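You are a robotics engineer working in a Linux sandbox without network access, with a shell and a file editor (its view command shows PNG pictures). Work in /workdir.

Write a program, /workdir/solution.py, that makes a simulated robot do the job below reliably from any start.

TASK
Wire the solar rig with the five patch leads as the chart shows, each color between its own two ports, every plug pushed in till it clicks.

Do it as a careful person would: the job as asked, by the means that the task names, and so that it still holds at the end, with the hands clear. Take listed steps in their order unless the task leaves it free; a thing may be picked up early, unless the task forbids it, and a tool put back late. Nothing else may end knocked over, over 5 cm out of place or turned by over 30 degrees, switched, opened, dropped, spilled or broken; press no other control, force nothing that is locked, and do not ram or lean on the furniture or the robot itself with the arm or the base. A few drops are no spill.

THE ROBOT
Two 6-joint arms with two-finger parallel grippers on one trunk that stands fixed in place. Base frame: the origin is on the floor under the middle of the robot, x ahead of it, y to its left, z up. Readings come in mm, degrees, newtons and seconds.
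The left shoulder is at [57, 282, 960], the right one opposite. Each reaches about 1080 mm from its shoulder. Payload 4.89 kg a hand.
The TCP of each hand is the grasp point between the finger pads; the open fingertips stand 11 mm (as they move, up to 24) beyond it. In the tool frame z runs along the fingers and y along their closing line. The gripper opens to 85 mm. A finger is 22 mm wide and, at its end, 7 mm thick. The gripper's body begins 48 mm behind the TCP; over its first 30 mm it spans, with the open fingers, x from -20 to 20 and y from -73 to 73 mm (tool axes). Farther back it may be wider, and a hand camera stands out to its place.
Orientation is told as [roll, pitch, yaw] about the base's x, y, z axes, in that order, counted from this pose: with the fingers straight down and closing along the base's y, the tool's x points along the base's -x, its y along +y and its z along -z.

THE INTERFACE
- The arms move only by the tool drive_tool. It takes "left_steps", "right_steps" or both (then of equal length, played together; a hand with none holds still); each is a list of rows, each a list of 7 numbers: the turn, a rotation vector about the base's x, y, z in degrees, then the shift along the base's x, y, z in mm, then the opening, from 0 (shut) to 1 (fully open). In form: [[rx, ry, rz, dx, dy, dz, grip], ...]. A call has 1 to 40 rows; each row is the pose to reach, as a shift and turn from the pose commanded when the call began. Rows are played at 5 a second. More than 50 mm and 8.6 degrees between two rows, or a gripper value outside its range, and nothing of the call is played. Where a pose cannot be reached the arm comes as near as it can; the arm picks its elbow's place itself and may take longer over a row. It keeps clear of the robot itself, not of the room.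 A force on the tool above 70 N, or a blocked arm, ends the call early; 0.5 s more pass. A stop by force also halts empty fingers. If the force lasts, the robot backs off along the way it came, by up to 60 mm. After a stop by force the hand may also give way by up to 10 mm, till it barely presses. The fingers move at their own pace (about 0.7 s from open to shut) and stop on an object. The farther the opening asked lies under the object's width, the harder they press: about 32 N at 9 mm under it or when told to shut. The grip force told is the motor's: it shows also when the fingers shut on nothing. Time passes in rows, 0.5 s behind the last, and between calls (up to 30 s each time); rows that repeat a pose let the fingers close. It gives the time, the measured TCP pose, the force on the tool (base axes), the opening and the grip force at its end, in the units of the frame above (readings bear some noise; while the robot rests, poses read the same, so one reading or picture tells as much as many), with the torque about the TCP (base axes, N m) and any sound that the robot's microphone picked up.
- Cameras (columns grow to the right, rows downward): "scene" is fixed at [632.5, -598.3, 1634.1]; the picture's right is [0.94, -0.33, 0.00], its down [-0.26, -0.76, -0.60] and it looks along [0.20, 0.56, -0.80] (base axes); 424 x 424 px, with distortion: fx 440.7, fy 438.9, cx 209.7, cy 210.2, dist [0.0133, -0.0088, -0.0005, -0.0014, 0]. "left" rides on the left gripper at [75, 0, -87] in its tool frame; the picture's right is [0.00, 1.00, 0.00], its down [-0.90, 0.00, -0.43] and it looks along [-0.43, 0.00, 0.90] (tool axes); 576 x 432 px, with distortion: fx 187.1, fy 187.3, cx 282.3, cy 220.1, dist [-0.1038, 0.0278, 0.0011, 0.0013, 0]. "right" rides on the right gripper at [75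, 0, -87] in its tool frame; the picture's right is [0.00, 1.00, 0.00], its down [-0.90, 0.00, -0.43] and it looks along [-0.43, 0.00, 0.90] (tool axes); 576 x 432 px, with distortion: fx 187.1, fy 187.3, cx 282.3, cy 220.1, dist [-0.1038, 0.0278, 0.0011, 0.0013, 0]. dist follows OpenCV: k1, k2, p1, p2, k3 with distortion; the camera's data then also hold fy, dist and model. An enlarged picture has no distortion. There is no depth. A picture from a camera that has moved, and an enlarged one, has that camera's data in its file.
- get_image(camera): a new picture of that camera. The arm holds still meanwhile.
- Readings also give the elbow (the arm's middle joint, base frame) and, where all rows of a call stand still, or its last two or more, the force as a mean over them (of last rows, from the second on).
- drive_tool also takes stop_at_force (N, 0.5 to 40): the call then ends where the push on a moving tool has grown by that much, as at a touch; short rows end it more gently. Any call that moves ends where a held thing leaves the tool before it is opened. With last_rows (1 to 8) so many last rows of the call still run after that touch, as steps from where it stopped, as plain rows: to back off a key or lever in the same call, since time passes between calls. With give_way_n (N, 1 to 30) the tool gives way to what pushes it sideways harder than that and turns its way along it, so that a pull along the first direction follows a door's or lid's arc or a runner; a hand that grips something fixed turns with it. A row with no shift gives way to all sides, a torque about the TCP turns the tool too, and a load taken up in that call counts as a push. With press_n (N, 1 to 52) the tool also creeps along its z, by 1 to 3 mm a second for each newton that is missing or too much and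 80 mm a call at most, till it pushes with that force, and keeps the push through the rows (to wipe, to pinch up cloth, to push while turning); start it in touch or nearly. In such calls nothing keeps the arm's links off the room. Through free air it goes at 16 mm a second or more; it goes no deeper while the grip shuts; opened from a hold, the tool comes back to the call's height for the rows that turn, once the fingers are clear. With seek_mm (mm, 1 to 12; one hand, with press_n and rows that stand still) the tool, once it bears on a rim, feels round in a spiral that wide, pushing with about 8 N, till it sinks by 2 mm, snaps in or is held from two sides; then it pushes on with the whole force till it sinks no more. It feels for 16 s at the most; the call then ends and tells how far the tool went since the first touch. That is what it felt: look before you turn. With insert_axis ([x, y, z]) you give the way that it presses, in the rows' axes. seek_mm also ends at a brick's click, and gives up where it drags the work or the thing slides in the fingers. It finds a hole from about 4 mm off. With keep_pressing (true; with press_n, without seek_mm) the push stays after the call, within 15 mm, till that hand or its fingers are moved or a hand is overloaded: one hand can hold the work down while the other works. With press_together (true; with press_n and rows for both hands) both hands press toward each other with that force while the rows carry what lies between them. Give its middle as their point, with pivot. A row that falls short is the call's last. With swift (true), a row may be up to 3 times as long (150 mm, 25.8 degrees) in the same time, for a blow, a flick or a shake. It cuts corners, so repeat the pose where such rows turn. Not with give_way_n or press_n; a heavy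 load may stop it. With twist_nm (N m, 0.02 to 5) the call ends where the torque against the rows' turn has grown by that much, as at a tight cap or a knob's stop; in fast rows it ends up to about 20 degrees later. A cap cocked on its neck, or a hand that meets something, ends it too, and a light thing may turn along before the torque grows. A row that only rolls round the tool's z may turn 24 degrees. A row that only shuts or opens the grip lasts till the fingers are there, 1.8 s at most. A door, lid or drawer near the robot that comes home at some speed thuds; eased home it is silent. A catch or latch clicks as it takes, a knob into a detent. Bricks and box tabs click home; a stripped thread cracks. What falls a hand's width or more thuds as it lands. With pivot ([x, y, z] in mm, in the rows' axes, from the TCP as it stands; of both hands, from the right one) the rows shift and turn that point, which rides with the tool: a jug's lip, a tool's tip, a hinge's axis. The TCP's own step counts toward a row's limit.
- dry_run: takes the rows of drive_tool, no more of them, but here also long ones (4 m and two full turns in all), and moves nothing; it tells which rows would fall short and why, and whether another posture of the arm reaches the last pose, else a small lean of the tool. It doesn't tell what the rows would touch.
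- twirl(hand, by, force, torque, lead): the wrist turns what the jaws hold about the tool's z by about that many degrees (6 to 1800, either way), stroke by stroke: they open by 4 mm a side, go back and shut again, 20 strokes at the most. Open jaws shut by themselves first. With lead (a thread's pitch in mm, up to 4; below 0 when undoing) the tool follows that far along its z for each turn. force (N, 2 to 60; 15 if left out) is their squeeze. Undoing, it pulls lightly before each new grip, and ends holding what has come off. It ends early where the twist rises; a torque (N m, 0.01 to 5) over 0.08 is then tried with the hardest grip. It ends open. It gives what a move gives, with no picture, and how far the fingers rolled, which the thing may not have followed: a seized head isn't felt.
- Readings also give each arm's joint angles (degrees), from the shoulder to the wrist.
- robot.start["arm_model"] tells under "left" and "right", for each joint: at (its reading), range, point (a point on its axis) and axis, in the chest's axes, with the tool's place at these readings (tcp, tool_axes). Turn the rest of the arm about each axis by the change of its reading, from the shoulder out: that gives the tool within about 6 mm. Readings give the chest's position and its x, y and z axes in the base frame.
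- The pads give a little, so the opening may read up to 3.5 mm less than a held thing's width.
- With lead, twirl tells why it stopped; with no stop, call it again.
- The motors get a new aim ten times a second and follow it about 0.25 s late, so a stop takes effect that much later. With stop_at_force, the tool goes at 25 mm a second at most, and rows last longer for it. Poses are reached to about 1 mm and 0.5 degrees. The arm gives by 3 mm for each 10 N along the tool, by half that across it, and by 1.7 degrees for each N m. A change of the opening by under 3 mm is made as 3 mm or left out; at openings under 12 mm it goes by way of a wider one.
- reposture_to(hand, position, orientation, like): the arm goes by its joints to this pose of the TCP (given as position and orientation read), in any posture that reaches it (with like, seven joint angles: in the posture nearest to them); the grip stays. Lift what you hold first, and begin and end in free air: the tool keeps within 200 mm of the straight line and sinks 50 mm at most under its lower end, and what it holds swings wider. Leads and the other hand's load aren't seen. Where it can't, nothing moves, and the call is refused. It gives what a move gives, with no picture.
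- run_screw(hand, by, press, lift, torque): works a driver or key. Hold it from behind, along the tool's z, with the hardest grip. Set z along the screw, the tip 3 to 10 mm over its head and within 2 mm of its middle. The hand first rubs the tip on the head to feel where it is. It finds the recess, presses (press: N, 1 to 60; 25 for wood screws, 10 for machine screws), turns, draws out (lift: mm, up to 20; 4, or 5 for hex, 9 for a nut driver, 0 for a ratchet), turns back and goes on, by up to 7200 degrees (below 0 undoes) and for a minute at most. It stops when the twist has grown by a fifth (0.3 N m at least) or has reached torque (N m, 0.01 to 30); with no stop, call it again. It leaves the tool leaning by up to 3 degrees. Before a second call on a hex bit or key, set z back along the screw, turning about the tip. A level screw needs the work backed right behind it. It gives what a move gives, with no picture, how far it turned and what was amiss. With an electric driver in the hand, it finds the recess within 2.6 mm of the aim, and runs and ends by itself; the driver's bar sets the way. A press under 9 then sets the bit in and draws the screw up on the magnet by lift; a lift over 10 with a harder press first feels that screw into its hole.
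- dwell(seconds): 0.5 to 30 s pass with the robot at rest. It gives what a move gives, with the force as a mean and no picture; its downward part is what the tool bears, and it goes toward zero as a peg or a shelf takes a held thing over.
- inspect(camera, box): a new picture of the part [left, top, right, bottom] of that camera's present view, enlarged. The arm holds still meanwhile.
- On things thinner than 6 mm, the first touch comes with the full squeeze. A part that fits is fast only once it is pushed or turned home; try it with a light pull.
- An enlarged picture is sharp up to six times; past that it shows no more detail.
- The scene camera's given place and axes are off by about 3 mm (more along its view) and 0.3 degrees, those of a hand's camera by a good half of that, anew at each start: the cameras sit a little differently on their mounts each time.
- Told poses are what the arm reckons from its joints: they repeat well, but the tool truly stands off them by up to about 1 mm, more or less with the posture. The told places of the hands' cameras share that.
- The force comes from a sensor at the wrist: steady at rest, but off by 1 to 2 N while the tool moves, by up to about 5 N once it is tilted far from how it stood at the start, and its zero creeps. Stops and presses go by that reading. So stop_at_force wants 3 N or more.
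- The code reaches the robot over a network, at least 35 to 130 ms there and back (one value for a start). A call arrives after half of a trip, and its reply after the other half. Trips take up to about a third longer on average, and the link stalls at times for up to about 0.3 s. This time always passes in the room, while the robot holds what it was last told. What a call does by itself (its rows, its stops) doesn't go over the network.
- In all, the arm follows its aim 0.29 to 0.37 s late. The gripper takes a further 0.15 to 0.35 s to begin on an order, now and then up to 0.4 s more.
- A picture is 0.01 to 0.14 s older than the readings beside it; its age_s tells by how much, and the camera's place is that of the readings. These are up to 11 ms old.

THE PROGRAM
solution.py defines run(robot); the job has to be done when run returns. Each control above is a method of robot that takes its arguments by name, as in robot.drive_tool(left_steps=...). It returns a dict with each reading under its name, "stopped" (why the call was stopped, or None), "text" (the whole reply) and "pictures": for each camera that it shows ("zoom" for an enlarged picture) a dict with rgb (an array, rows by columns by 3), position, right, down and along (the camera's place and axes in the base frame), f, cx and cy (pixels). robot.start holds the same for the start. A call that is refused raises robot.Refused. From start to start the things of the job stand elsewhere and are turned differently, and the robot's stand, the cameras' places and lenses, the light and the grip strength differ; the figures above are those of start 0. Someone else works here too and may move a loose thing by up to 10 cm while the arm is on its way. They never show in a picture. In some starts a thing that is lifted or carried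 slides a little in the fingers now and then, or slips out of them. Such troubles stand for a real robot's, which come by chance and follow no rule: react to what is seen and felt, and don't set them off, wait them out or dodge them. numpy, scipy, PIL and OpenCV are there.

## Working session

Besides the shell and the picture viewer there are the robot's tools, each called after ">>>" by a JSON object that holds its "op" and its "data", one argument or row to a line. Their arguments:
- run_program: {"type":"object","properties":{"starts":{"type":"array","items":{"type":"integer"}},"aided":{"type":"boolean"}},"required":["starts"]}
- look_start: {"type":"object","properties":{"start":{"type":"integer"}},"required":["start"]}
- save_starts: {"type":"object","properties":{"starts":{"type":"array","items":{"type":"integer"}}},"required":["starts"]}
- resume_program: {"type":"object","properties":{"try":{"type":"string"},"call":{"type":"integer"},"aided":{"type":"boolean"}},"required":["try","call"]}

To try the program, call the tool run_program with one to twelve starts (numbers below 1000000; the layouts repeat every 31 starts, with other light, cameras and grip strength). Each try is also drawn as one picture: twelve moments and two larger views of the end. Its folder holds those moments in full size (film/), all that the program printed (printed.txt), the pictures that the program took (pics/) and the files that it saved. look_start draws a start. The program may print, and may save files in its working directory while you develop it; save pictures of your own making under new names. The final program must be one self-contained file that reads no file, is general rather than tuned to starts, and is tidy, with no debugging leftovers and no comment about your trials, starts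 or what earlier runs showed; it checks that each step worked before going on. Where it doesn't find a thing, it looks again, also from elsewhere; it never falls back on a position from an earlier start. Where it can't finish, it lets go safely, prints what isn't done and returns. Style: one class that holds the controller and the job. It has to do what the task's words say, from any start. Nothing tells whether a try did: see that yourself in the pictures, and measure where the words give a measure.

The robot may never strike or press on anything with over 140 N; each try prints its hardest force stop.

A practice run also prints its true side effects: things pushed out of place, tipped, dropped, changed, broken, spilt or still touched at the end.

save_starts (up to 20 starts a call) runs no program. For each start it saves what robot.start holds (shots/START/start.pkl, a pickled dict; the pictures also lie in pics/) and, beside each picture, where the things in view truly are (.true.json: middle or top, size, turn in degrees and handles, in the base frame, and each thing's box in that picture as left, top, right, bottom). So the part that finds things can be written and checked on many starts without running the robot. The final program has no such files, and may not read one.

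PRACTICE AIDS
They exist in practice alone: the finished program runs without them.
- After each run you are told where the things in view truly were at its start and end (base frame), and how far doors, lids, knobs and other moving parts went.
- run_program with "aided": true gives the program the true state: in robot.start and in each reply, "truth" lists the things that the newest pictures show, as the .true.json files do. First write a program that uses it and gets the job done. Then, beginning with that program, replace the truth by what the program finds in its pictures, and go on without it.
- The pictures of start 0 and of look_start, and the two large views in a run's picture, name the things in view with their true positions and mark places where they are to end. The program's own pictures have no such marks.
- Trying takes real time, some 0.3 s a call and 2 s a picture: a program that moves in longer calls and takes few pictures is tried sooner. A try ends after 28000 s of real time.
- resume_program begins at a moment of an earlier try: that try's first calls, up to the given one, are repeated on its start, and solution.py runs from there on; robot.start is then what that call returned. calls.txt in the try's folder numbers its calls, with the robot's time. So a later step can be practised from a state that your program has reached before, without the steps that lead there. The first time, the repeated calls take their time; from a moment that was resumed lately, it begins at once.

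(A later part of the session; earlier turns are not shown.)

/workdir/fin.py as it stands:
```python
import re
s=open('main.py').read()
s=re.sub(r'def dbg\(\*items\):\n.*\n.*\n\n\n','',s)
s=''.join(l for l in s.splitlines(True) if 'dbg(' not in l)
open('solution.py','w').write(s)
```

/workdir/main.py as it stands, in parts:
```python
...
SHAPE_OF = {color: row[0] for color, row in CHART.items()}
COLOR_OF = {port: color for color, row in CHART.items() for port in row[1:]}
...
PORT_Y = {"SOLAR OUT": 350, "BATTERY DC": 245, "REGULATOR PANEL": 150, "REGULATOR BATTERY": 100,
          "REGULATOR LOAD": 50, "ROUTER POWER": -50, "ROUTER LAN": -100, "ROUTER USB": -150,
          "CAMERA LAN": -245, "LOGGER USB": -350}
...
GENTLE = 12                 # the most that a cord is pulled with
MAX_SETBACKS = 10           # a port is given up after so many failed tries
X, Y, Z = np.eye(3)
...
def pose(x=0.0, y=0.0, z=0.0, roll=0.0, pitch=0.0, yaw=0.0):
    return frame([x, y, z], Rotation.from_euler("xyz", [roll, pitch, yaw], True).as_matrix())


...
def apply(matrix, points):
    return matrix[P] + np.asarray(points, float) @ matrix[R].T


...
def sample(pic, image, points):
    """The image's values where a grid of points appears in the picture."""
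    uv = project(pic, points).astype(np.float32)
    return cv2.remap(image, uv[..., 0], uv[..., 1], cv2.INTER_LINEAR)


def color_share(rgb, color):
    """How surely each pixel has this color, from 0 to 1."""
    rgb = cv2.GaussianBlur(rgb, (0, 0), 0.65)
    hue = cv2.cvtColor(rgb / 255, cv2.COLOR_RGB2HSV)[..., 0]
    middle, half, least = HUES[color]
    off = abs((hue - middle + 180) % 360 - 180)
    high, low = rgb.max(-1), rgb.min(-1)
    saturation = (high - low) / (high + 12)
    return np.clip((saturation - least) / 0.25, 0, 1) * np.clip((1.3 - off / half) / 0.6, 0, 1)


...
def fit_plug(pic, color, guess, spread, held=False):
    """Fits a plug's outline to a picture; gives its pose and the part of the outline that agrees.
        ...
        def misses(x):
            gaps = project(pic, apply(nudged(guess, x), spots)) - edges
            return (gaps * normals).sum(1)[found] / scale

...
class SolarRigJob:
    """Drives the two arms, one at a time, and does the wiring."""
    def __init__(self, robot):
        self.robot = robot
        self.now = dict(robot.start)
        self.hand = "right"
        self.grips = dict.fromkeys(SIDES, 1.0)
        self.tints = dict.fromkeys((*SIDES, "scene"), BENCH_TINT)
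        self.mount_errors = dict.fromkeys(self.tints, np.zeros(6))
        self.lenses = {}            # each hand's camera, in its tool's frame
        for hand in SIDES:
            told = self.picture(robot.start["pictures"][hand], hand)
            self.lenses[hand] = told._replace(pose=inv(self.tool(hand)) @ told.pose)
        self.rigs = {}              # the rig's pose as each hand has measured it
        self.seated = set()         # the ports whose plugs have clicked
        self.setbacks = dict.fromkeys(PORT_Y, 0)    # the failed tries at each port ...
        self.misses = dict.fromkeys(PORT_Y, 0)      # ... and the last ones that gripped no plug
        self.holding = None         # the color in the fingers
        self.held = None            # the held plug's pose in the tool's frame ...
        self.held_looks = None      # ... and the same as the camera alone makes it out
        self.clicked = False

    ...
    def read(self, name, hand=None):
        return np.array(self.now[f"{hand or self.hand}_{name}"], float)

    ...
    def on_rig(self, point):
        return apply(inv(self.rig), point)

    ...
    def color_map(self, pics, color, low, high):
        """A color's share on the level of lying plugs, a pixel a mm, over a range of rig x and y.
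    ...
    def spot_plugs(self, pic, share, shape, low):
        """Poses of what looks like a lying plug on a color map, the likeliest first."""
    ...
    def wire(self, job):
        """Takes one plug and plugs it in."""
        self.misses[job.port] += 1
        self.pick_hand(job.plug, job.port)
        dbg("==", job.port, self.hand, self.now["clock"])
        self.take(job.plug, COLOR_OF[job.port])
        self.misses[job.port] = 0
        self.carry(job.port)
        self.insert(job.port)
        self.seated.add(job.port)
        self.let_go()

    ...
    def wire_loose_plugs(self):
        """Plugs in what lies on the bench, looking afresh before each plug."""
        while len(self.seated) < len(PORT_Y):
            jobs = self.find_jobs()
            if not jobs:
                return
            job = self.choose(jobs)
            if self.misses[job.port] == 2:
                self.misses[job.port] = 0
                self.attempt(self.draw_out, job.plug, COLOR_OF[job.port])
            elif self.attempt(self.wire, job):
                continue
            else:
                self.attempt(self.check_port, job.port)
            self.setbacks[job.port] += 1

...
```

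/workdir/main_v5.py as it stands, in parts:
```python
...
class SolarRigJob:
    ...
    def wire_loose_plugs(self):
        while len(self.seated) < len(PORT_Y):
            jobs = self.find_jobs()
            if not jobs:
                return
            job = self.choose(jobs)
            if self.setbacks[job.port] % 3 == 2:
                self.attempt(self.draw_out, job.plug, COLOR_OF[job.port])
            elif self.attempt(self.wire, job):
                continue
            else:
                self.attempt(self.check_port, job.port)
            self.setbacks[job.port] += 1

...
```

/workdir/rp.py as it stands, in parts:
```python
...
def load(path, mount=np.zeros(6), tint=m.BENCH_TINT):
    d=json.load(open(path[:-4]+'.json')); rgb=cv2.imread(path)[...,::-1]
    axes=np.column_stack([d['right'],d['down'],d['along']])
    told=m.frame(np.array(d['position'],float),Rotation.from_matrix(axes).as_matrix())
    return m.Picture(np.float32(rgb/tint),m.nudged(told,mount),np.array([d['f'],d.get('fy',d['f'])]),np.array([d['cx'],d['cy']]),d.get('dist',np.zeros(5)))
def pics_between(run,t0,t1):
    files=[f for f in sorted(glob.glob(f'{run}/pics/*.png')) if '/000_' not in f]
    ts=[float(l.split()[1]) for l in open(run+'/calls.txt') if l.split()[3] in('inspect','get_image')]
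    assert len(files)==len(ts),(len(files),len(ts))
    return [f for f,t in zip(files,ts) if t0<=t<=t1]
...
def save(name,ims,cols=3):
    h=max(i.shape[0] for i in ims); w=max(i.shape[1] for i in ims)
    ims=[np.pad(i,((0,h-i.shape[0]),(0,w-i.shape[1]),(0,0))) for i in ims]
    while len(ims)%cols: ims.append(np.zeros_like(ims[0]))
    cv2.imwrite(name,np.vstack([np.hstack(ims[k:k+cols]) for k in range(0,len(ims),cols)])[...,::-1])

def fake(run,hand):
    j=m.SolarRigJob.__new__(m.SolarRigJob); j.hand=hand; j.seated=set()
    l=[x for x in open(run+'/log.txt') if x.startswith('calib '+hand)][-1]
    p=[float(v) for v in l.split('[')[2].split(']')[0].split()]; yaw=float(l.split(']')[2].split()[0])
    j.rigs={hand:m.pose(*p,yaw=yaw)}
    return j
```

```bash
cd /workdir && awk '$2>528 && $2<700 {printf "%s:%s:%s ", $1,$2,substr($4,1,3)}' runs/026_start21711/calls.txt; echo; python3 mkres.py runs/027_start21711 100 right 'job.seated = set(PORT_Y) - {"ROUTER LAN"}
job.wire_rig()
dbg("END", sorted(set(PORT_Y) - job.seated), job.setbacks["ROUTER LAN"])'
```

```text
349:530.4:dri 350:532.0:dri 351:532.0:ins 352:532.1:ins 353:535.2:dri 354:535.3:ins 355:535.4:ins 356:536.9:dry 357:536.9:dry 358:539.2:dri 359:539.3:ins 360:543.4:dri 361:546.7:dri 362:550.0:dri 363:550.9:dri 364:551.0:ins 365:552.9:dri 366:553.0:ins 367:554.6:dri 368:556.6:dri 369:557.9:dri 370:560.0:dri 371:561.5:dri 372:563.1:dri 373:567.8:dri 374:569.6:dri 375:569.7:ins 376:571.3:dri 377:571.4:ins 378:571.5:ins 379:572.8:dry 380:572.9:dry 381:575.1:dri 382:575.2:ins 383:576.5:dri 384:577.7:dri 385:580.9:dri 386:581.8:dri 387:581.9:ins 388:583.8:dri 389:583.9:ins 390:586.0:dri 391:587.2:dri 392:589.4:dri 393:590.9:dri 394:592.4:dri 395:597.2:dri 396:599.0:dri 397:599.0:ins 398:600.7:dri 399:600.7:ins 400:600.8:ins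 401:602.1:dry 402:602.2:dry 403:604.4:dri 404:604.5:ins 405:605.9:dri 406:607.0:dri 407:610.3:dri 408:611.2:dri 409:611.4:ins 410:613.2:dri 411:613.4:ins 412:615.8:dri 413:617.0:dri 414:619.2:dri 415:620.8:dri 416:622.3:dri 417:627.0:dri 418:628.8:dri 419:629.0:ins 420:630.7:dri 421:630.7:ins 422:630.8:ins 423:632.0:dry 424:632.1:dry 425:633.6:dri 426:633.7:ins 427:635.1:dri 428:636.2:dri 429:638.4:dri 430:639.9:dri 431:643.6:dri 432:645.1:dri 433:645.2:ins 434:646.8:dri 435:646.9:ins 436:647.0:ins 437:648.3:dry 438:648.4:dry 439:650.0:dri 440:650.0:ins 441:651.4:dri 442:652.6:dri 443:654.7:dri 444:656.3:dri 445:660.0:dri 446:661.5:dri 447:661.6:ins 448:663.2:dri 449:663.3:ins 450:663.4:ins 451:664.8:dry 452:666.7:dri 453:666.8:ins 454:668.9:dri 455:670.0:dri 456:673.2:dri 457:674.1:dri 458:675.6:dri 459:676.6:dri 460:679.9:dri 461:681.4:dri 462:682.9:dri 463:688.6:dri 464:690.4:dri 465:690.4:ins 466:690.5:ins 467:691.8:dry 468:691.9:dry 469:694.1:dri 470:694.1:ins 471:695.6:dri 472:696.9:dri 
call ['81', '99.7', 's', 'drive_tool'] seated {'SOLAR OUT'}
```

```bash
cd /workdir && python3 -c "
from rp import *
r='runs/026_start21711'
fs=pics_between(r,539,554)+pics_between(r,575,584)+pics_between(r,694,720)[:3]
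print(len(fs))
save('v/s.png',[cv2.resize(cv2.imread(f)[...,::-1],(400,300)) for f in fs],3)
"
```

```text
9
```

View /workdir/v/s.png

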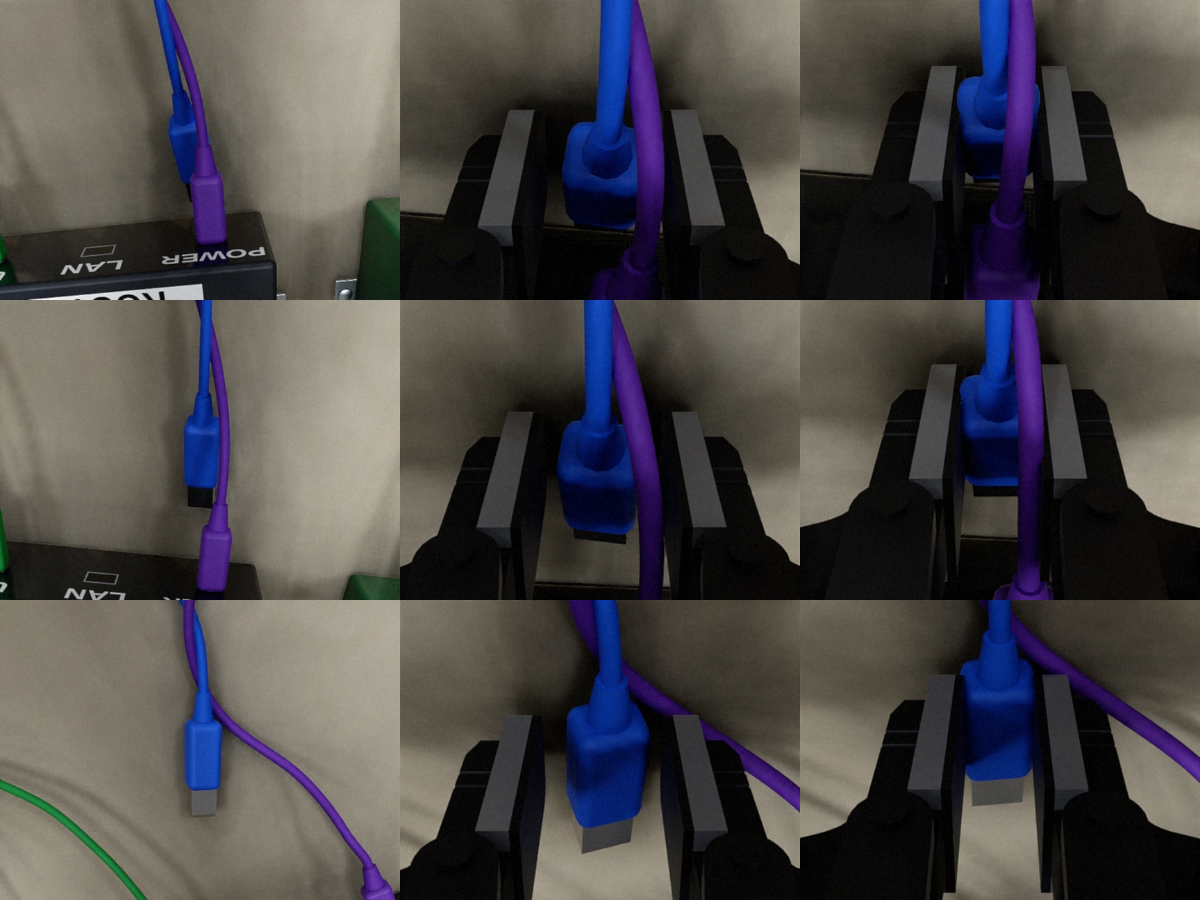

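```bash
cd /workdir && python3 - <<'E'
s=open('main.py').read()
def rep(a,b):
    global s
    assert s.count(a)==1,(s.count(a),a)
    s=s.replace(a,b)
rep("""        self.setbacks = dict.fromkeys(PORT_Y, 0)    # the failed tries at each port ...
        self.misses = dict.fromkeys(PORT_Y, 0)      # ... and the last ones that gripped no plug
""","""        self.setbacks = dict.fromkeys(PORT_Y, 0)
""")
rep("        self.misses[job.port] += 1\n","")
rep("""            if self.misses[job.port] == 2:
                self.misses[job.port] = 0
""","""            if self.setbacks[job.port] % 3 == 2:
""")
rep("        self.misses[job.port] = 0\n","")
rep("MAX_SETBACKS = 10 ","MAX_SETBACKS = 17 ")
rep('''        """Plugs in what lies on the bench, looking afresh before each plug."""''',
'''        """Plugs in what lies on the bench, looking afresh each time; frees a plug that resists."""''')
open('main.py','w').write(s)
E
python3 mkres.py runs/027_start21711 100 right 'job.seated = set(PORT_Y) - {"ROUTER LAN"}
job.wire_rig()
print("END", sorted(set(PORT_Y) - job.seated), job.setbacks["ROUTER LAN"])'
```

```text
call ['81', '99.7', 's', 'drive_tool'] seated {'SOLAR OUT'}
```

>>> {"op": "resume_program", "data": {
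  "try": "runs/026_start21711",
  "call": 350
}}

```text
start 21711: the program ran to its end; ended at 643 s after 93 calls; force stops 0; side effects: none; picture: runs/028_start21711/film.png
truly, at the start (base frame, mm): yellow patch lead middle [595.0, 151.0, 743.0]; yellow patch plug middle [656.0, 257.0, 746.0], turned -57.0 degrees; yellow patch plug middle [717.0, 161.0, 746.0], turned -57.0 degrees; red patch lead middle [629.0, 4.0, 744.0]; red patch plug middle [719.0, 84.0, 746.0], turned -75.0 degrees; red patch plug middle [748.0, -26.0, 746.0], turned -78.0 degrees; purple patch lead middle [678.0, -91.0, 744.0]; purple patch plug middle [724.0, 23.0, 746.0], turned -51.0 degrees; purple patch plug middle [792.0, -62.0, 746.0], turned -46.0 degrees; blue patch lead middle [714.0, -184.0, 744.0]; blue patch plug middle [809.0, -105.0, 747.0], turned -78.0 degrees; blue patch plug middle [834.0, -217.0, 746.0], turned -78.0 degrees; green patch lead middle [684.0, -271.0, 744.0]; green patch plug middle [761.0, -175.0, 745.0], turned -66.0 degrees; green patch plug middle [804.0, -281.0, 745.0], turned -66.0 degrees; brass panel nut middle [534.0, 484.0, 765.0], turned -78.0 degrees
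truly, at the end (base frame, mm): yellow patch lead middle [689.0, 231.0, 758.0]; yellow patch plug middle [765.0, 348.0, 776.0], turned -78.0 degrees; yellow patch plug middle [805.0, 152.0, 776.0], turned -78.0 degrees; red patch lead middle [698.0, 153.0, 758.0]; red patch plug middle [786.0, 245.0, 776.0], turned -78.0 degrees; red patch plug middle [815.0, 103.0, 776.0], turned -78.0 degrees; purple patch lead middle [746.0, -43.0, 759.0]; purple patch plug middle [825.0, 54.0, 776.0], turned -78.0 degrees; purple patch plug middle [846.0, -44.0, 776.0], turned -78.0 degrees; blue patch lead middle [767.0, -176.0, 756.0]; blue patch plug middle [857.0, -92.0, 776.0], turned -79.0 degrees; blue patch plug middle [886.0, -234.0, 776.0], turned -79.0 degrees; green patch lead middle [788.0, -259.0, 759.0]; green patch plug middle [865.0, -142.0, 776.0], turned -78.0 degrees; green patch plug middle [906.0, -338.0, 776.0], turned -79.0 degrees; cut-off relay middle [708.0, 499.0, 766.0], turned -78.0 degrees
Setback: the blue plug is not where it was seen
Setback: the blue plug is not where it was seen
END [] 3
```

```bash
cd /workdir && cp main.py main_v7.py && python3 fin.py && awk 'length>100 {print FNR": "length}' solution.py; grep -c "dbg\|misses\[" solution.py; diff final_v6.py solution.py; cp solution.py final_v7.py; md5sum solution.py; python3 -c "
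L=[11,11,11,11,23,23,15,20]
print([31*(22000+611*i)+l for i,l in enumerate(L)])"
```

```text
0
59c59
< MAX_SETBACKS = 10           # a port is given up after so many failed tries
---
> MAX_SETBACKS = 17           # a port is given up after so many failed tries
317,318c317
<         self.setbacks = dict.fromkeys(PORT_Y, 0)    # the failed tries at each port ...
<         self.misses = dict.fromkeys(PORT_Y, 0)      # ... and the last ones that gripped no plug
---
>         self.setbacks = dict.fromkeys(PORT_Y, 0)
884d882
<         self.misses[job.port] += 1
887d884
<         self.misses[job.port] = 0
905c902
<         """Plugs in what lies on the bench, looking afresh before each plug."""
---
>         """Plugs in what lies on the bench, looking afresh each time; frees a plug that resists."""
911,912c908
<             if self.misses[job.port] == 2:
<                 self.misses[job.port] = 0
---
>             if self.setbacks[job.port] % 3 == 2:
c7d93b66b21c8e8092b7346fdbef6535  solution.py
[682011, 700952, 719893, 738834, 757787, 776728, 795661, 814607]
```

>>> {"op": "run_program", "data": {
  "starts": [682011,700952,719893,738834,757787,776728,795661,814607]
}}

```text
start 682011: the program ran to its end; ended at 551 s after 378 calls; force stops 0; side effects: none; picture: runs/029_start682011/film.png
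truly, at the start (base frame, mm): yellow patch lead middle [595.0, 151.0, 743.0]; yellow patch plug middle [656.0, 257.0, 746.0], turned -57.0 degrees; yellow patch plug middle [717.0, 161.0, 746.0], turned -57.0 degrees; red patch lead middle [629.0, 4.0, 744.0]; red patch plug middle [719.0, 84.0, 746.0], turned -75.0 degrees; red patch plug middle [748.0, -26.0, 746.0], turned -78.0 degrees; purple patch lead middle [678.0, -91.0, 744.0]; purple patch plug middle [724.0, 23.0, 746.0], turned -51.0 degrees; purple patch plug middle [792.0, -62.0, 746.0], turned -46.0 degrees; blue patch lead middle [714.0, -184.0, 744.0]; blue patch plug middle [809.0, -105.0, 747.0], turned -78.0 degrees; blue patch plug middle [834.0, -217.0, 746.0], turned -78.0 degrees; green patch lead middle [684.0, -271.0, 744.0]; green patch plug middle [761.0, -175.0, 745.0], turned -66.0 degrees; green patch plug middle [804.0, -281.0, 745.0], turned -66.0 degrees; black jack insert middle [652.0, 480.0, 758.0], turned -78.0 degrees
truly, at the end (base frame, mm): yellow patch lead middle [688.0, 231.0, 758.0]; yellow patch plug middle [765.0, 348.0, 776.0], turned -78.0 degrees; yellow patch plug middle [805.0, 152.0, 776.0], turned -78.0 degrees; red patch lead middle [698.0, 152.0, 758.0]; red patch plug middle [786.0, 245.0, 776.0], turned -78.0 degrees; red patch plug middle [815.0, 103.0, 776.0], turned -79.0 degrees; purple patch lead middle [731.0, -18.0, 758.0]; purple patch plug middle [825.0, 54.0, 776.0], turned -78.0 degrees; purple patch plug middle [845.0, -44.0, 776.0], turned -79.0 degrees; blue patch lead middle [768.0, -180.0, 755.0]; blue patch plug middle [857.0, -93.0, 775.0], turned -79.0 degrees; blue patch plug middle [886.0, -234.0, 776.0], turned -79.0 degrees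; green patch lead middle [789.0, -261.0, 759.0]; green patch plug middle [865.0, -142.0, 776.0], turned -78.0 degrees; green patch plug middle [906.0, -338.0, 776.0], turned -78.0 degrees; brass panel nut middle [522.0, 543.0, 765.0], turned -78.0 degrees
Setback: there is no room for the fingers at the purple plug
Setback: there is no room for the fingers at the purple plug
All ten plugs are in.

start 700952: the program ran to its end; ended at 647 s after 428 calls; force stops 0; side effects: none; picture: runs/029_start700952/film.png
truly, at the start (base frame, mm): yellow patch lead middle [595.0, 151.0, 743.0]; yellow patch plug middle [656.0, 257.0, 746.0], turned -57.0 degrees; yellow patch plug middle [717.0, 161.0, 746.0], turned -57.0 degrees; red patch lead middle [629.0, 4.0, 744.0]; red patch plug middle [719.0, 84.0, 746.0], turned -75.0 degrees; red patch plug middle [748.0, -26.0, 746.0], turned -78.0 degrees; purple patch lead middle [678.0, -91.0, 744.0]; purple patch plug middle [724.0, 23.0, 746.0], turned -51.0 degrees; purple patch plug middle [792.0, -62.0, 746.0], turned -46.0 degrees; blue patch lead middle [714.0, -184.0, 744.0]; blue patch plug middle [809.0, -105.0, 747.0], turned -78.0 degrees; blue patch plug middle [834.0, -217.0, 746.0], turned -78.0 degrees; green patch lead middle [684.0, -271.0, 744.0]; green patch plug middle [761.0, -175.0, 745.0], turned -66.0 degrees; green patch plug middle [804.0, -281.0, 745.0], turned -66.0 degrees; black jack insert middle [652.0, 480.0, 758.0], turned -78.0 degrees
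truly, at the end (base frame, mm): yellow patch lead middle [688.0, 231.0, 758.0]; yellow patch plug middle [765.0, 348.0, 776.0], turned -78.0 degrees; yellow patch plug middle [805.0, 152.0, 776.0], turned -78.0 degrees; red patch lead middle [698.0, 152.0, 758.0]; red patch plug middle [786.0, 245.0, 776.0], turned -78.0 degrees; red patch plug middle [815.0, 103.0, 776.0], turned -78.0 degrees; purple patch lead middle [746.0, -43.0, 760.0]; purple patch plug middle [826.0, 54.0, 776.0], turned -78.0 degrees; purple patch plug middle [845.0, -44.0, 775.0], turned -77.0 degrees; blue patch lead middle [767.0, -177.0, 757.0]; blue patch plug middle [857.0, -92.0, 776.0], turned -79.0 degrees; blue patch plug middle [886.0, -235.0, 776.0], turned -79.0 degrees; green patch lead middle [788.0, -259.0, 760.0]; green patch plug middle [865.0, -142.0, 776.0], turned -78.0 degrees; green patch plug middle [906.0, -338.0, 776.0], turned -78.0 degrees; brass panel nut middle [522.0, 543.0, 765.0], turned -78.0 degrees
Setback: there is no room for the fingers at the blue plug
Setback: there is no room for the fingers at the blue plug
Setback: the blue plug is not where it was seen
Setback: the blue plug is not where it was seen
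All ten plugs are in.

start 719893: the program ran to its end; ended at 596 s after 404 calls; force stops 0; side effects: none; picture: runs/029_start719893/film.png
truly, at the start (base frame, mm): yellow patch lead middle [595.0, 151.0, 743.0]; yellow patch plug middle [656.0, 257.0, 746.0], turned -57.0 degrees; yellow patch plug middle [717.0, 161.0, 746.0], turned -57.0 degrees; red patch lead middle [629.0, 4.0, 744.0]; red patch plug middle [719.0, 84.0, 746.0], turned -75.0 degrees; red patch plug middle [748.0, -26.0, 746.0], turned -78.0 degrees; purple patch lead middle [678.0, -91.0, 744.0]; purple patch plug middle [724.0, 23.0, 746.0], turned -51.0 degrees; purple patch plug middle [792.0, -62.0, 746.0], turned -46.0 degrees; blue patch lead middle [714.0, -184.0, 744.0]; blue patch plug middle [809.0, -105.0, 747.0], turned -78.0 degrees; blue patch plug middle [834.0, -217.0, 746.0], turned -78.0 degrees; green patch lead middle [684.0, -271.0, 744.0]; green patch plug middle [761.0, -175.0, 745.0], turned -66.0 degrees; green patch plug middle [804.0, -281.0, 745.0], turned -66.0 degrees; black jack insert middle [652.0, 480.0, 758.0], turned -78.0 degrees
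truly, at the end (base frame, mm): yellow patch lead middle [688.0, 231.0, 758.0]; yellow patch plug middle [765.0, 348.0, 776.0], turned -78.0 degrees; yellow patch plug middle [805.0, 152.0, 776.0], turned -78.0 degrees; red patch lead middle [698.0, 153.0, 758.0]; red patch plug middle [786.0, 245.0, 776.0], turned -78.0 degrees; red patch plug middle [815.0, 103.0, 776.0], turned -78.0 degrees; purple patch lead middle [731.0, -19.0, 758.0]; purple patch plug middle [825.0, 54.0, 776.0], turned -78.0 degrees; purple patch plug middle [846.0, -44.0, 776.0], turned -78.0 degrees; blue patch lead middle [768.0, -181.0, 755.0]; blue patch plug middle [857.0, -92.0, 775.0], turned -79.0 degrees; blue patch plug middle [886.0, -234.0, 776.0], turned -78.0 degrees; green patch lead middle [789.0, -261.0, 760.0]; green patch plug middle [865.0, -142.0, 776.0], turned -78.0 degrees; green patch plug middle [906.0, -338.0, 776.0], turned -78.0 degrees; brass panel nut middle [522.0, 543.0, 765.0], turned -78.0 degrees
Setback: there is no room for the fingers at the purple plug
Setback: there is no room for the fingers at the purple plug
Setback: there is no room for the fingers at the purple plug
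All ten plugs are in.

start 738834: the program ran to its end; ended at 641 s after 429 calls; force stops 0; side effects: none; picture: runs/029_start738834/film.png
truly, at the start (base frame, mm): yellow patch lead middle [595.0, 151.0, 743.0]; yellow patch plug middle [656.0, 257.0, 746.0], turned -57.0 degrees; yellow patch plug middle [717.0, 161.0, 746.0], turned -57.0 degrees; red patch lead middle [629.0, 4.0, 744.0]; red patch plug middle [719.0, 84.0, 746.0], turned -75.0 degrees; red patch plug middle [748.0, -26.0, 746.0], turned -78.0 degrees; purple patch lead middle [678.0, -91.0, 744.0]; purple patch plug middle [724.0, 23.0, 746.0], turned -51.0 degrees; purple patch plug middle [792.0, -62.0, 746.0], turned -46.0 degrees; blue patch lead middle [714.0, -184.0, 744.0]; blue patch plug middle [809.0, -105.0, 747.0], turned -78.0 degrees; blue patch plug middle [834.0, -217.0, 746.0], turned -78.0 degrees; green patch lead middle [684.0, -271.0, 744.0]; green patch plug middle [761.0, -175.0, 745.0], turned -66.0 degrees; green patch plug middle [804.0, -281.0, 745.0], turned -66.0 degrees; black jack insert middle [652.0, 480.0, 758.0], turned -78.0 degrees
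truly, at the end (base frame, mm): yellow patch lead middle [689.0, 230.0, 758.0]; yellow patch plug middle [765.0, 348.0, 776.0], turned -78.0 degrees; yellow patch plug middle [805.0, 152.0, 776.0], turned -78.0 degrees; red patch lead middle [698.0, 152.0, 758.0]; red patch plug middle [786.0, 245.0, 776.0], turned -78.0 degrees; red patch plug middle [815.0, 103.0, 776.0], turned -78.0 degrees; purple patch lead middle [746.0, -44.0, 759.0]; purple patch plug middle [825.0, 54.0, 776.0], turned -78.0 degrees; purple patch plug middle [846.0, -44.0, 776.0], turned -78.0 degrees; blue patch lead middle [767.0, -177.0, 757.0]; blue patch plug middle [857.0, -93.0, 776.0], turned -78.0 degrees; blue patch plug middle [886.0, -234.0, 776.0], turned -80.0 degrees; green patch lead middle [788.0, -258.0, 760.0]; green patch plug middle [865.0, -142.0, 776.0], turned -78.0 degrees; green patch plug middle [905.0, -338.0, 776.0], turned -79.0 degrees; brass panel nut middle [522.0, 543.0, 765.0], turned -78.0 degrees
Setback: there is no room for the fingers at the blue plug
Setback: there is no room for the fingers at the blue plug
Setback: the blue plug is not where it was seen
Setback: the blue plug is not where it was seen
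All ten plugs are in.

start 757787: the program ran to its end; ended at 591 s after 388 calls; force stops 0; side effects: none; picture: runs/029_start757787/film.png
truly, at the start (base frame, mm): yellow patch lead middle [577.0, 319.0, 743.0]; yellow patch plug middle [696.0, 346.0, 746.0], turned -105.0 degrees; yellow patch plug middle [667.0, 236.0, 746.0], turned -105.0 degrees; red patch lead middle [630.0, 162.0, 743.0]; red patch plug middle [738.0, 219.0, 746.0], turned -90.0 degrees; red patch plug middle [738.0, 105.0, 746.0], turned -90.0 degrees; purple patch lead middle [655.0, 1.0, 743.0]; purple patch plug middle [767.0, 50.0, 746.0], turned -94.0 degrees; purple patch plug middle [759.0, -64.0, 746.0], turned -94.0 degrees; blue patch lead middle [638.0, -232.0, 743.0]; blue patch plug middle [702.0, -122.0, 746.0], turned -55.0 degrees; blue patch plug middle [755.0, -219.0, 747.0], turned -53.0 degrees; green patch lead middle [686.0, -335.0, 744.0]; green patch plug middle [805.0, -304.0, 745.0], turned -102.0 degrees; green patch plug middle [779.0, -414.0, 745.0], turned -104.0 degrees; brass panel nut middle [534.0, 484.0, 765.0], turned -78.0 degrees
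truly, at the end (base frame, mm): yellow patch lead middle [688.0, 231.0, 759.0]; yellow patch plug middle [765.0, 348.0, 776.0], turned -78.0 degrees; yellow patch plug middle [805.0, 152.0, 776.0], turned -79.0 degrees; red patch lead middle [699.0, 151.0, 757.0]; red patch plug middle [786.0, 245.0, 776.0], turned -78.0 degrees; red patch plug middle [815.0, 103.0, 776.0], turned -78.0 degrees; purple patch lead middle [731.0, -15.0, 758.0]; purple patch plug middle [825.0, 54.0, 776.0], turned -78.0 degrees; purple patch plug middle [846.0, -44.0, 776.0], turned -78.0 degrees; blue patch lead middle [768.0, -185.0, 756.0]; blue patch plug middle [857.0, -93.0, 776.0], turned -78.0 degrees; blue patch plug middle [886.0, -234.0, 775.0], turned -79.0 degrees; green patch lead middle [788.0, -256.0, 760.0]; green patch plug middle [865.0, -142.0, 776.0], turned -78.0 degrees; green patch plug middle [906.0, -338.0, 776.0], turned -78.0 degrees; brass panel nut middle [522.0, 543.0, 765.0], turned -78.0 degrees
Setback: there is no room for the fingers at the green plug
Setback: there is no room for the fingers at the green plug
All ten plugs are in.

start 776728: the program ran to its end; ended at 555 s after 373 calls; force stops 0; side effects: none; picture: runs/029_start776728/film.png
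truly, at the start (base frame, mm): yellow patch lead middle [577.0, 319.0, 743.0]; yellow patch plug middle [696.0, 346.0, 746.0], turned -105.0 degrees; yellow patch plug middle [667.0, 236.0, 746.0], turned -105.0 degrees; red patch lead middle [630.0, 162.0, 743.0]; red patch plug middle [738.0, 219.0, 746.0], turned -90.0 degrees; red patch plug middle [738.0, 105.0, 746.0], turned -90.0 degrees; purple patch lead middle [655.0, 1.0, 743.0]; purple patch plug middle [767.0, 50.0, 746.0], turned -94.0 degrees; purple patch plug middle [759.0, -64.0, 746.0], turned -94.0 degrees; blue patch lead middle [638.0, -232.0, 743.0]; blue patch plug middle [702.0, -122.0, 746.0], turned -55.0 degrees; blue patch plug middle [755.0, -219.0, 747.0], turned -53.0 degrees; green patch lead middle [686.0, -335.0, 744.0]; green patch plug middle [805.0, -304.0, 745.0], turned -102.0 degrees; green patch plug middle [779.0, -414.0, 745.0], turned -104.0 degrees; sleeve pack middle [876.0, -518.0, 750.0], turned -81.0 degrees
truly, at the end (base frame, mm): yellow patch lead middle [688.0, 231.0, 759.0]; yellow patch plug middle [765.0, 348.0, 776.0], turned -78.0 degrees; yellow patch plug middle [805.0, 152.0, 776.0], turned -79.0 degrees; red patch lead middle [699.0, 151.0, 757.0]; red patch plug middle [786.0, 245.0, 776.0], turned -78.0 degrees; red patch plug middle [816.0, 103.0, 776.0], turned -78.0 degrees; purple patch lead middle [731.0, -15.0, 758.0]; purple patch plug middle [826.0, 54.0, 776.0], turned -78.0 degrees; purple patch plug middle [846.0, -44.0, 776.0], turned -78.0 degrees; blue patch lead middle [768.0, -186.0, 756.0]; blue patch plug middle [857.0, -93.0, 776.0], turned -78.0 degrees; blue patch plug middle [886.0, -235.0, 776.0], turned -78.0 degrees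; green patch lead middle [788.0, -256.0, 760.0]; green patch plug middle [865.0, -142.0, 775.0], turned -78.0 degrees; green patch plug middle [906.0, -338.0, 776.0], turned -78.0 degrees; brass panel nut middle [522.0, 543.0, 765.0], turned -78.0 degrees
Setback: the green plug is not where it was seen
Setback: the green plug is not where it was seen
All ten plugs are in.

start 795661: the program ran to its end; ended at 967 s after 733 calls; force stops 0; side effects: none; picture: runs/029_start795661/film.png
truly, at the start (base frame, mm): yellow patch lead middle [675.0, 430.0, 743.0]; yellow patch plug middle [792.0, 467.0, 746.0], turned -101.0 degrees; yellow patch plug middle [770.0, 355.0, 746.0], turned -101.0 degrees; red patch lead middle [674.0, 187.0, 743.0]; red patch plug middle [780.0, 248.0, 746.0], turned -88.0 degrees; red patch plug middle [784.0, 134.0, 746.0], turned -88.0 degrees; purple patch lead middle [718.0, 9.0, 743.0]; purple patch plug middle [812.0, 87.0, 746.0], turned -78.0 degrees; purple patch plug middle [835.0, -25.0, 746.0], turned -78.0 degrees; blue patch lead middle [722.0, -170.0, 743.0]; blue patch plug middle [810.0, -82.0, 746.0], turned -72.0 degrees; blue patch plug middle [844.0, -191.0, 746.0], turned -72.0 degrees; green patch lead middle [771.0, -340.0, 743.0]; green patch plug middle [854.0, -251.0, 745.0], turned -71.0 degrees; green patch plug middle [892.0, -358.0, 745.0], turned -71.0 degrees; brass panel nut middle [570.0, 520.0, 765.0], turned -78.0 degrees
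truly, at the end (base frame, mm): yellow patch lead middle [561.0, 427.0, 743.0]; yellow patch plug middle [676.0, 465.0, 746.0], turned -94.0 degrees; yellow patch plug middle [662.0, 369.0, 746.0], turned -96.0 degrees; red patch lead middle [734.0, 189.0, 758.0]; red patch plug middle [822.0, 280.0, 776.0], turned -78.0 degrees; red patch plug middle [851.0, 138.0, 776.0], turned -78.0 degrees; purple patch lead middle [766.0, 20.0, 759.0]; purple patch plug middle [861.0, 89.0, 776.0], turned -78.0 degrees; purple patch plug middle [881.0, -9.0, 776.0], turned -78.0 degrees; blue patch lead middle [803.0, -148.0, 757.0]; blue patch plug middle [893.0, -57.0, 776.0], turned -78.0 degrees; blue patch plug middle [922.0, -199.0, 776.0], turned -78.0 degrees; green patch lead middle [824.0, -225.0, 760.0]; green patch plug middle [901.0, -107.0, 776.0], turned -78.0 degrees; green patch plug middle [941.0, -302.0, 776.0], turned -79.0 degrees; brass panel nut middle [556.0, 591.0, 765.0], turned -79.0 degrees
Setback: the yellow plug is not where it was seen
Setback: the yellow plug is not where it was seen
Setback: the yellow plug is not where it was seen
Setback: the yellow plug is not where it was seen
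Setback: the yellow plug is not where it was seen
Setback: the yellow plug is not where it was seen
Setback: the yellow plug is not where it was seen
Setback: the yellow plug is not where it was seen
Setback: the yellow plug is not where it was seen
Setback: the yellow plug is not where it was seen
Setback: there is no room for the fingers at the yellow cord
Setback: the yellow plug is not where it was seen
Setback: the yellow plug is not where it was seen
Setback: the yellow plug is not where it was seen
Setback: the yellow plug is not where it was seen
Setback: the yellow plug is not where it was seen
Setback: the yellow plug is not where it was seen
Setback: there is no room for the fingers at the yellow cord
Setback: the yellow plug is not where it was seen
Setback: the yellow plug is not where it was seen
Setback: the yellow plug is not where it was seen
Setback: the yellow plug is not where it was seen
Setback: the yellow plug is not where it was seen
Setback: there is no room for the fingers at the yellow cord
Setback: the yellow plug is not where it was seen
Setback: the yellow plug is not where it was seen
Setback: the yellow plug is not where it was seen
Not done: no plug clicked into SOLAR OUT, REGULATOR PANEL

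start 814607: the program ran to its end; ended at 566 s after 383 calls; force stops 0; side effects: none; picture: runs/029_start814607/film.png
truly, at the start (base frame, mm): yellow patch lead middle [639.0, 440.0, 743.0]; yellow patch plug middle [751.0, 490.0, 746.0], turned -94.0 degrees; yellow patch plug middle [743.0, 376.0, 746.0], turned -94.0 degrees; red patch lead middle [636.0, 273.0, 743.0]; red patch plug middle [756.0, 300.0, 746.0], turned -105.0 degrees; red patch plug middle [726.0, 190.0, 746.0], turned -105.0 degrees; purple patch lead middle [634.0, 28.0, 743.0]; purple patch plug middle [726.0, 107.0, 746.0], turned -77.0 degrees; purple patch plug middle [752.0, -4.0, 746.0], turned -77.0 degrees; blue patch lead middle [715.0, -112.0, 743.0]; blue patch plug middle [811.0, -34.0, 746.0], turned -78.0 degrees; blue patch plug middle [834.0, -146.0, 746.0], turned -78.0 degrees; green patch lead middle [753.0, -299.0, 743.0]; green patch plug middle [844.0, -217.0, 745.0], turned -76.0 degrees; green patch plug middle [872.0, -328.0, 745.0], turned -76.0 degrees; brass panel nut middle [534.0, 555.0, 765.0], turned -78.0 degrees
truly, at the end (base frame, mm): yellow patch lead middle [688.0, 300.0, 760.0]; yellow patch plug middle [765.0, 419.0, 776.0], turned -78.0 degrees; yellow patch plug middle [805.0, 223.0, 776.0], turned -79.0 degrees; red patch lead middle [698.0, 224.0, 757.0]; red patch plug middle [786.0, 316.0, 776.0], turned -78.0 degrees; red patch plug middle [816.0, 174.0, 776.0], turned -78.0 degrees; purple patch lead middle [731.0, 55.0, 758.0]; purple patch plug middle [825.0, 125.0, 776.0], turned -79.0 degrees; purple patch plug middle [846.0, 27.0, 776.0], turned -78.0 degrees; blue patch lead middle [767.0, -112.0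, 758.0]; blue patch plug middle [857.0, -22.0, 776.0], turned -78.0 degrees; blue patch plug middle [886.0, -164.0, 776.0], turned -79.0 degrees; green patch lead middle [788.0, -190.0, 760.0]; green patch plug middle [865.0, -72.0, 776.0], turned -77.0 degrees; green patch plug middle [906.0, -267.0, 776.0], turned -79.0 degrees; brass panel nut middle [534.0, 555.0, 765.0], turned -78.0 degrees
Setback: there is no room for the fingers at the yellow plug
Setback: there is no room for the fingers at the yellow plug
All ten plugs are in.
```

```bash
cd /workdir && python3 -c "
from rp import *
r='runs/029_start795661'
fs=pics_between(r,0,330)
for i,f in enumerate(fs):
    p=load(f); print(i,f[-12:-4],round(p.f[0]),np.round(p.pose[:3,3]).astype(int).tolist(),end='; ') if i>14 and i<50 else None
"
```

```text
15 055_zoom 538 [726, -229, 869]; 16 058_zoom 538 [815, -267, 973]; 17 60_right 187 [670, -41, 1065]; 18 063_zoom 344 [695, -36, 1126]; 19 064_zoom 339 [695, -36, 1126]; 20 070_zoom 688 [729, 248, 978]; 21 077_zoom 908 [684, 244, 836]; 22 079_zoom 904 [685, 244, 837]; 23 084_zoom 912 [700, 254, 866]; 24 099_zoom 342 [680, 40, 1124]; 25 100_zoom 342 [680, 40, 1124]; 26 105_zoom 688 [765, 76, 978]; 27 111_zoom 908 [717, 66, 836]; 28 113_zoom 905 [717, 67, 836]; 29 118_zoom 912 [739, 64, 868]; 30 130_zoom 342 [681, 40, 1124]; 31 131_zoom 342 [681, 40, 1124]; 32 135_zoom 689 [735, 133, 979]; 33 141_zoom 908 [688, 131, 836]; 34 143_zoom 905 [687, 131, 835]; 35 148_zoom 912 [730, 112, 865]; 36 162_zoom 342 [682, 42, 1124]; 37 163_zoom 342 [682, 42, 1124]; 38 168_zoom 688 [723, 364, 978]; 39 170_zoom 918 [728, 163, 972]; 40 172_zoom 342 [681, 41, 1124]; 41 173_zoom 342 [681, 41, 1124]; 42 177_zoom 688 [723, 364, 978]; 43 180_zoom 918 [728, 162, 973]; 44 182_zoom 342 [681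, 42, 1123]; 45 183_zoom 342 [681, 42, 1123]; 46 186_zoom 337 [684, 373, 1032]; 47 200_zoom 342 [681, 41, 1124]; 48 201_zoom 342 [681, 41, 1124]; 49 205_zoom 688 [660, 363, 978]; 
```

```bash
cd /workdir && cat > t22.py <<'E'
from rp import *
r='runs/029_start795661'
fs=pics_between(r,0,330)
ims=[]
for i in (36,38,49):
    ims.append(cv2.resize(cv2.imread(fs[i])[...,::-1],(400,300)))
f=sorted(glob.glob(r+'/pics/*_left.png'))[-1]; pic=load(f); j=fake('runs/022_start46','left')
x,y=np.meshgrid(np.arange(-200,-30,5),np.arange(-300,300,5))
t=np.median(m.sample(pic,pic.rgb,m.apply(j.rig,np.stack([x,y,0*x-36],-1))).reshape(-1,3),0)*m.BENCH_TINT
print(t,t/t[0]); tint=np.clip(t/t[0],m.BENCH_TINT-.12,m.BENCH_TINT+.12)
for i in (36,38,49):
    p=load(fs[i],tint=tint); sh=m.color_share(p.rgb,'yellow')
    ims.append(cv2.resize(np.uint8(np.dstack([sh]*3)*255),(400,300)))
    hsv=cv2.cvtColor(p.rgb/255,cv2.COLOR_RGB2HSV); k=hsv[...,1]>0.45
    print(np.round(np.percentile(hsv[k&(hsv[...,0]>20)&(hsv[...,0]<100)],[5,50,95],axis=0).T,2).tolist(), np.round(np.median(hsv.reshape(-1,3),0),2))
save('v/s.png',ims,3)
E
python3 t22.py
```

```text
[206.17724609 190.51563187 165.83594025] [1.         0.92403811 0.80433677]
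[[33.33, 38.35, 62.93], [0.5, 0.66, 0.96], [0.27, 0.54, 1.01]] [9.275e+01 4.000e-02 8.900e-01]
[[49.06, 63.24, 69.47], [0.47, 0.66, 0.87], [0.73, 1.04, 1.08]] [2.0324e+02 2.0000e-02 9.1000e-01]
[[52.84, 66.48, 69.64], [0.47, 0.63, 0.81], [0.89, 1.07, 1.08]] [1.8858e+02 6.0000e-02 1.0600e+00]
```

View /workdir/v/s.png

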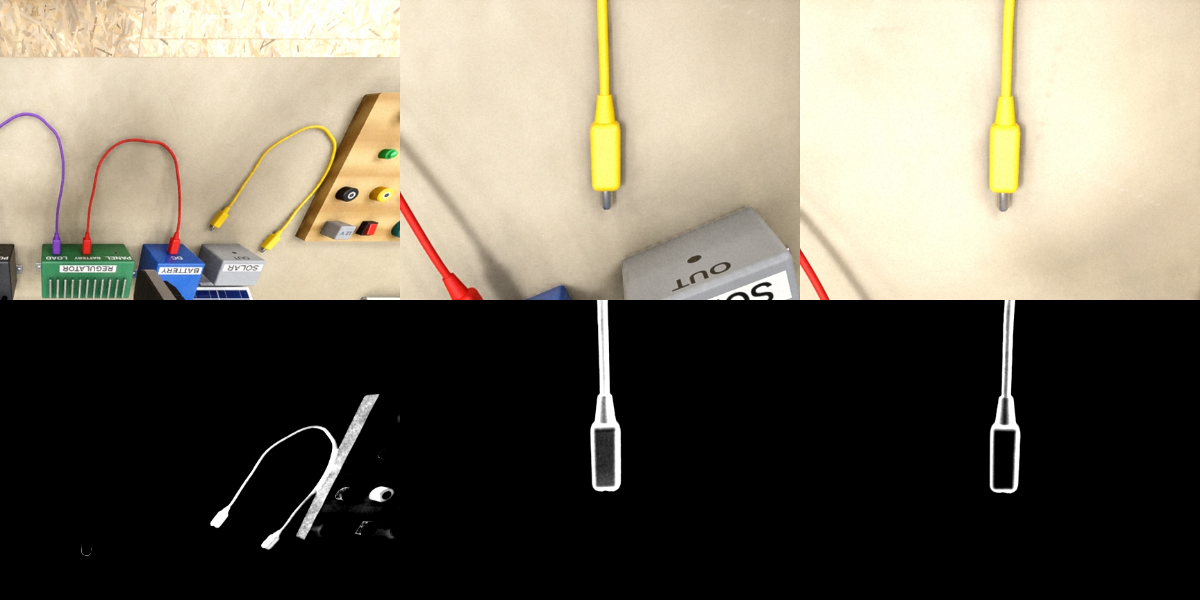

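```bash
cd /workdir && python3 - <<'E'
s=open('main.py').read()
a='''    rgb = cv2.GaussianBlur(rgb, (0, 0), 0.65)
    hue = '''
b='''    rgb, glare = cv2.GaussianBlur(rgb, (0, 0), 0.65), 0
    if color == "yellow":       # bright light clips its red and green, so that it looks pale
        rgb = np.minimum(rgb, 255)
        glare = np.clip((rgb[..., :2].min(-1) - 215) / 25, 0, 1)
    hue = '''
assert s.count(a)==1; s=s.replace(a,b)
a='''    saturation = (high - low) / (high + 12)
'''
assert s.count(a)==1; s=s.replace(a,'''    saturation = (high - low) / (high + 12) * (1 + 2 * glare)
''')
open('main.py','w').write(s)
E
cat > t23.py <<'E'
"""Replays close looks of logged runs under changed exposure; old vs new colour mask."""
import sys,importlib.util
from rp import *
from multiprocessing import Pool
m.dbg=lambda *a:None
spec=importlib.util.spec_from_file_location('old','final_v7.py'); old=importlib.util.module_from_spec(spec); spec.loader.exec_module(old)
def cases(run):
    L=open(run+'/log.txt').read().splitlines(); st={}; out=[]
    for i,l in enumerate(L):
        w=l.split()
        if w[0]=='state': st[w[1]]=[np.array(v) for v in eval(l[len('state '+w[1]):])]
        if w[0]=='==':
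            c=[x for x in L[i+1:i+6] if x.startswith('close')]
            if not c or float(c[0].split()[-1])<0.9: continue
            v=[float(x) for x in re.findall(r'-?\d+\.?\d*',c[0])]
            f=pics_between(run,float(w[-1])+0.2,float(w[-1])+15)[0]
            out.append((f,m.COLOR_OF[' '.join(w[1:-2])],st[w[-2]],v))
    return out
def look(mod,f,color,st,v,gain):
    pic=load(f,st[1],1); pic=pic._replace(rgb=np.float32(np.minimum(pic.rgb*gain,255)/st[2]))
    j=mod.SolarRigJob.__new__(mod.SolarRigJob); j.hand='left'; j.seated=set(); j.rigs={'left':st[0]}
    low=np.round(j.on_rig(v[:3])[:2])-70
    sp=j.spot_plugs(pic,j.color_map([pic],color,low,low+140),m.SHAPE_OF[color],low)
    if not sp: return 0,99
    g=min(sp,key=lambda p:np.linalg.norm(p[:3,3]-v[:3]))
    p,a=mod.fit_plug(pic,color,g,[3,3,1.5,4,3,8])
    return a,np.linalg.norm(p[:2,3]-v[:2])
def one(c):
    cv2.setNumThreads(1)
    base=np.median(cv2.imread(c[0])[...,2])
    return c[1],base,[look(mod,*c,t/base) for t in (base,255,310,370) for mod in (old,m)]
if __name__=='__main__':
    C=[c for r in sorted(glob.glob('runs/02[25]_*')) for c in cases(r)]
    res=Pool(4).map(one,C)
    print('bench red level',np.percentile([r[1] for r in res],[0,5,50,95,100]))
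    for color in m.CHART:
        A=np.array([r[2] for r in res if r[0]==color])
        print(color,len(A),'fails',((A[...,0]<0.5)|(A[...,1]>2)).sum(0),'p90 err',np.round(np.percentile(A[...,1],90,axis=0),1))
E
nproc; time python3 t23.py
```

```text
2
bench red level [104.  121.3 158.  191.9 213. ]
yellow 40 fails [11 11 11 11 15 11 22 11] p90 err [99. 99. 99. 99. 99. 99. 99. 99.]
red 36 fails [11 11 11 11 11 11 11 11] p90 err [99. 99. 99. 99. 99. 99. 99. 99.]
purple 36 fails [ 8  8  8  8  7  7 10 10] p90 err [99. 99. 99. 99. 99. 99. 99. 99.]
blue 35 fails [ 1  1  2  2 11 11 25 25] p90 err [ 1.4  1.4  1.6  1.6 99.  99.  99.  99. ]
green 36 fails [ 3  3  2  2  4  4 19 19] p90 err [ 1.8  1.8  1.8  1.8  2.   2.  99.  99. ]
real	2m46.212s
user	5m17.425s
sys	0m5.437s
```

```bash
cd /workdir && python3 - <<'E'
s=open('t23.py').read()
s=s.replace("f=pics_between(run,float(w[-1])+0.2,float(w[-1])+15)[0]","f=[x for x in pics_between(run,float(w[-1])+0.2,float(w[-1])+15) if 560<json.load(open(x[:-4]+'.json'))['f']<800][0]")
s=s.replace("for c in cases(r)]","for c in cases(r)][::2]").replace("Pool(4)","Pool(2)")
s=s.replace("    res=Pool","    import pickle; pickle.dump(C,open('v/close.pkl','wb'))\n    res=Pool")
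open('t23.py','w').write(s)
E
python3 t23.py; python3 -c "
import cv2,numpy as np
from rp import *
fs=pics_between('runs/029_start795661',0,330)
for i in (38,49): print(np.median(cv2.imread(fs[i]).reshape(-1,3),0)[::-1], cv2.imread(fs[i])[200:240,290:300].reshape(-1,3).mean(0)[::-1])"
```

```text
bench red level [110.   120.55 145.5  177.35 207.  ]
yellow 13 fails [0 0 0 0 1 0 4 0] p90 err [ 0.   0.   0.4  0.6  0.7  1.2 99.   1.5]
red 20 fails [0 0 0 0 0 0 0 0] p90 err [0.1 0.1 0.1 0.1 0.1 0.1 0.2 0.2]
purple 21 fails [0 0 0 0 0 0 2 2] p90 err [0.1 0.1 0.1 0.1 0.2 0.2 0.7 0.7]
blue 21 fails [ 0  0  0  0  7  7 15 15] p90 err [ 0.1  0.1  0.6  0.6 99.  99.  99.  99. ]
green 17 fails [ 0  0  0  0  0  0 10 10] p90 err [ 0.1  0.1  0.1  0.1  0.1  0.1 99.  99. ]
[230. 213. 184.] [254.1425 254.11   129.2925]
[254. 247. 216.] [254.055  254.075  151.2325]
```

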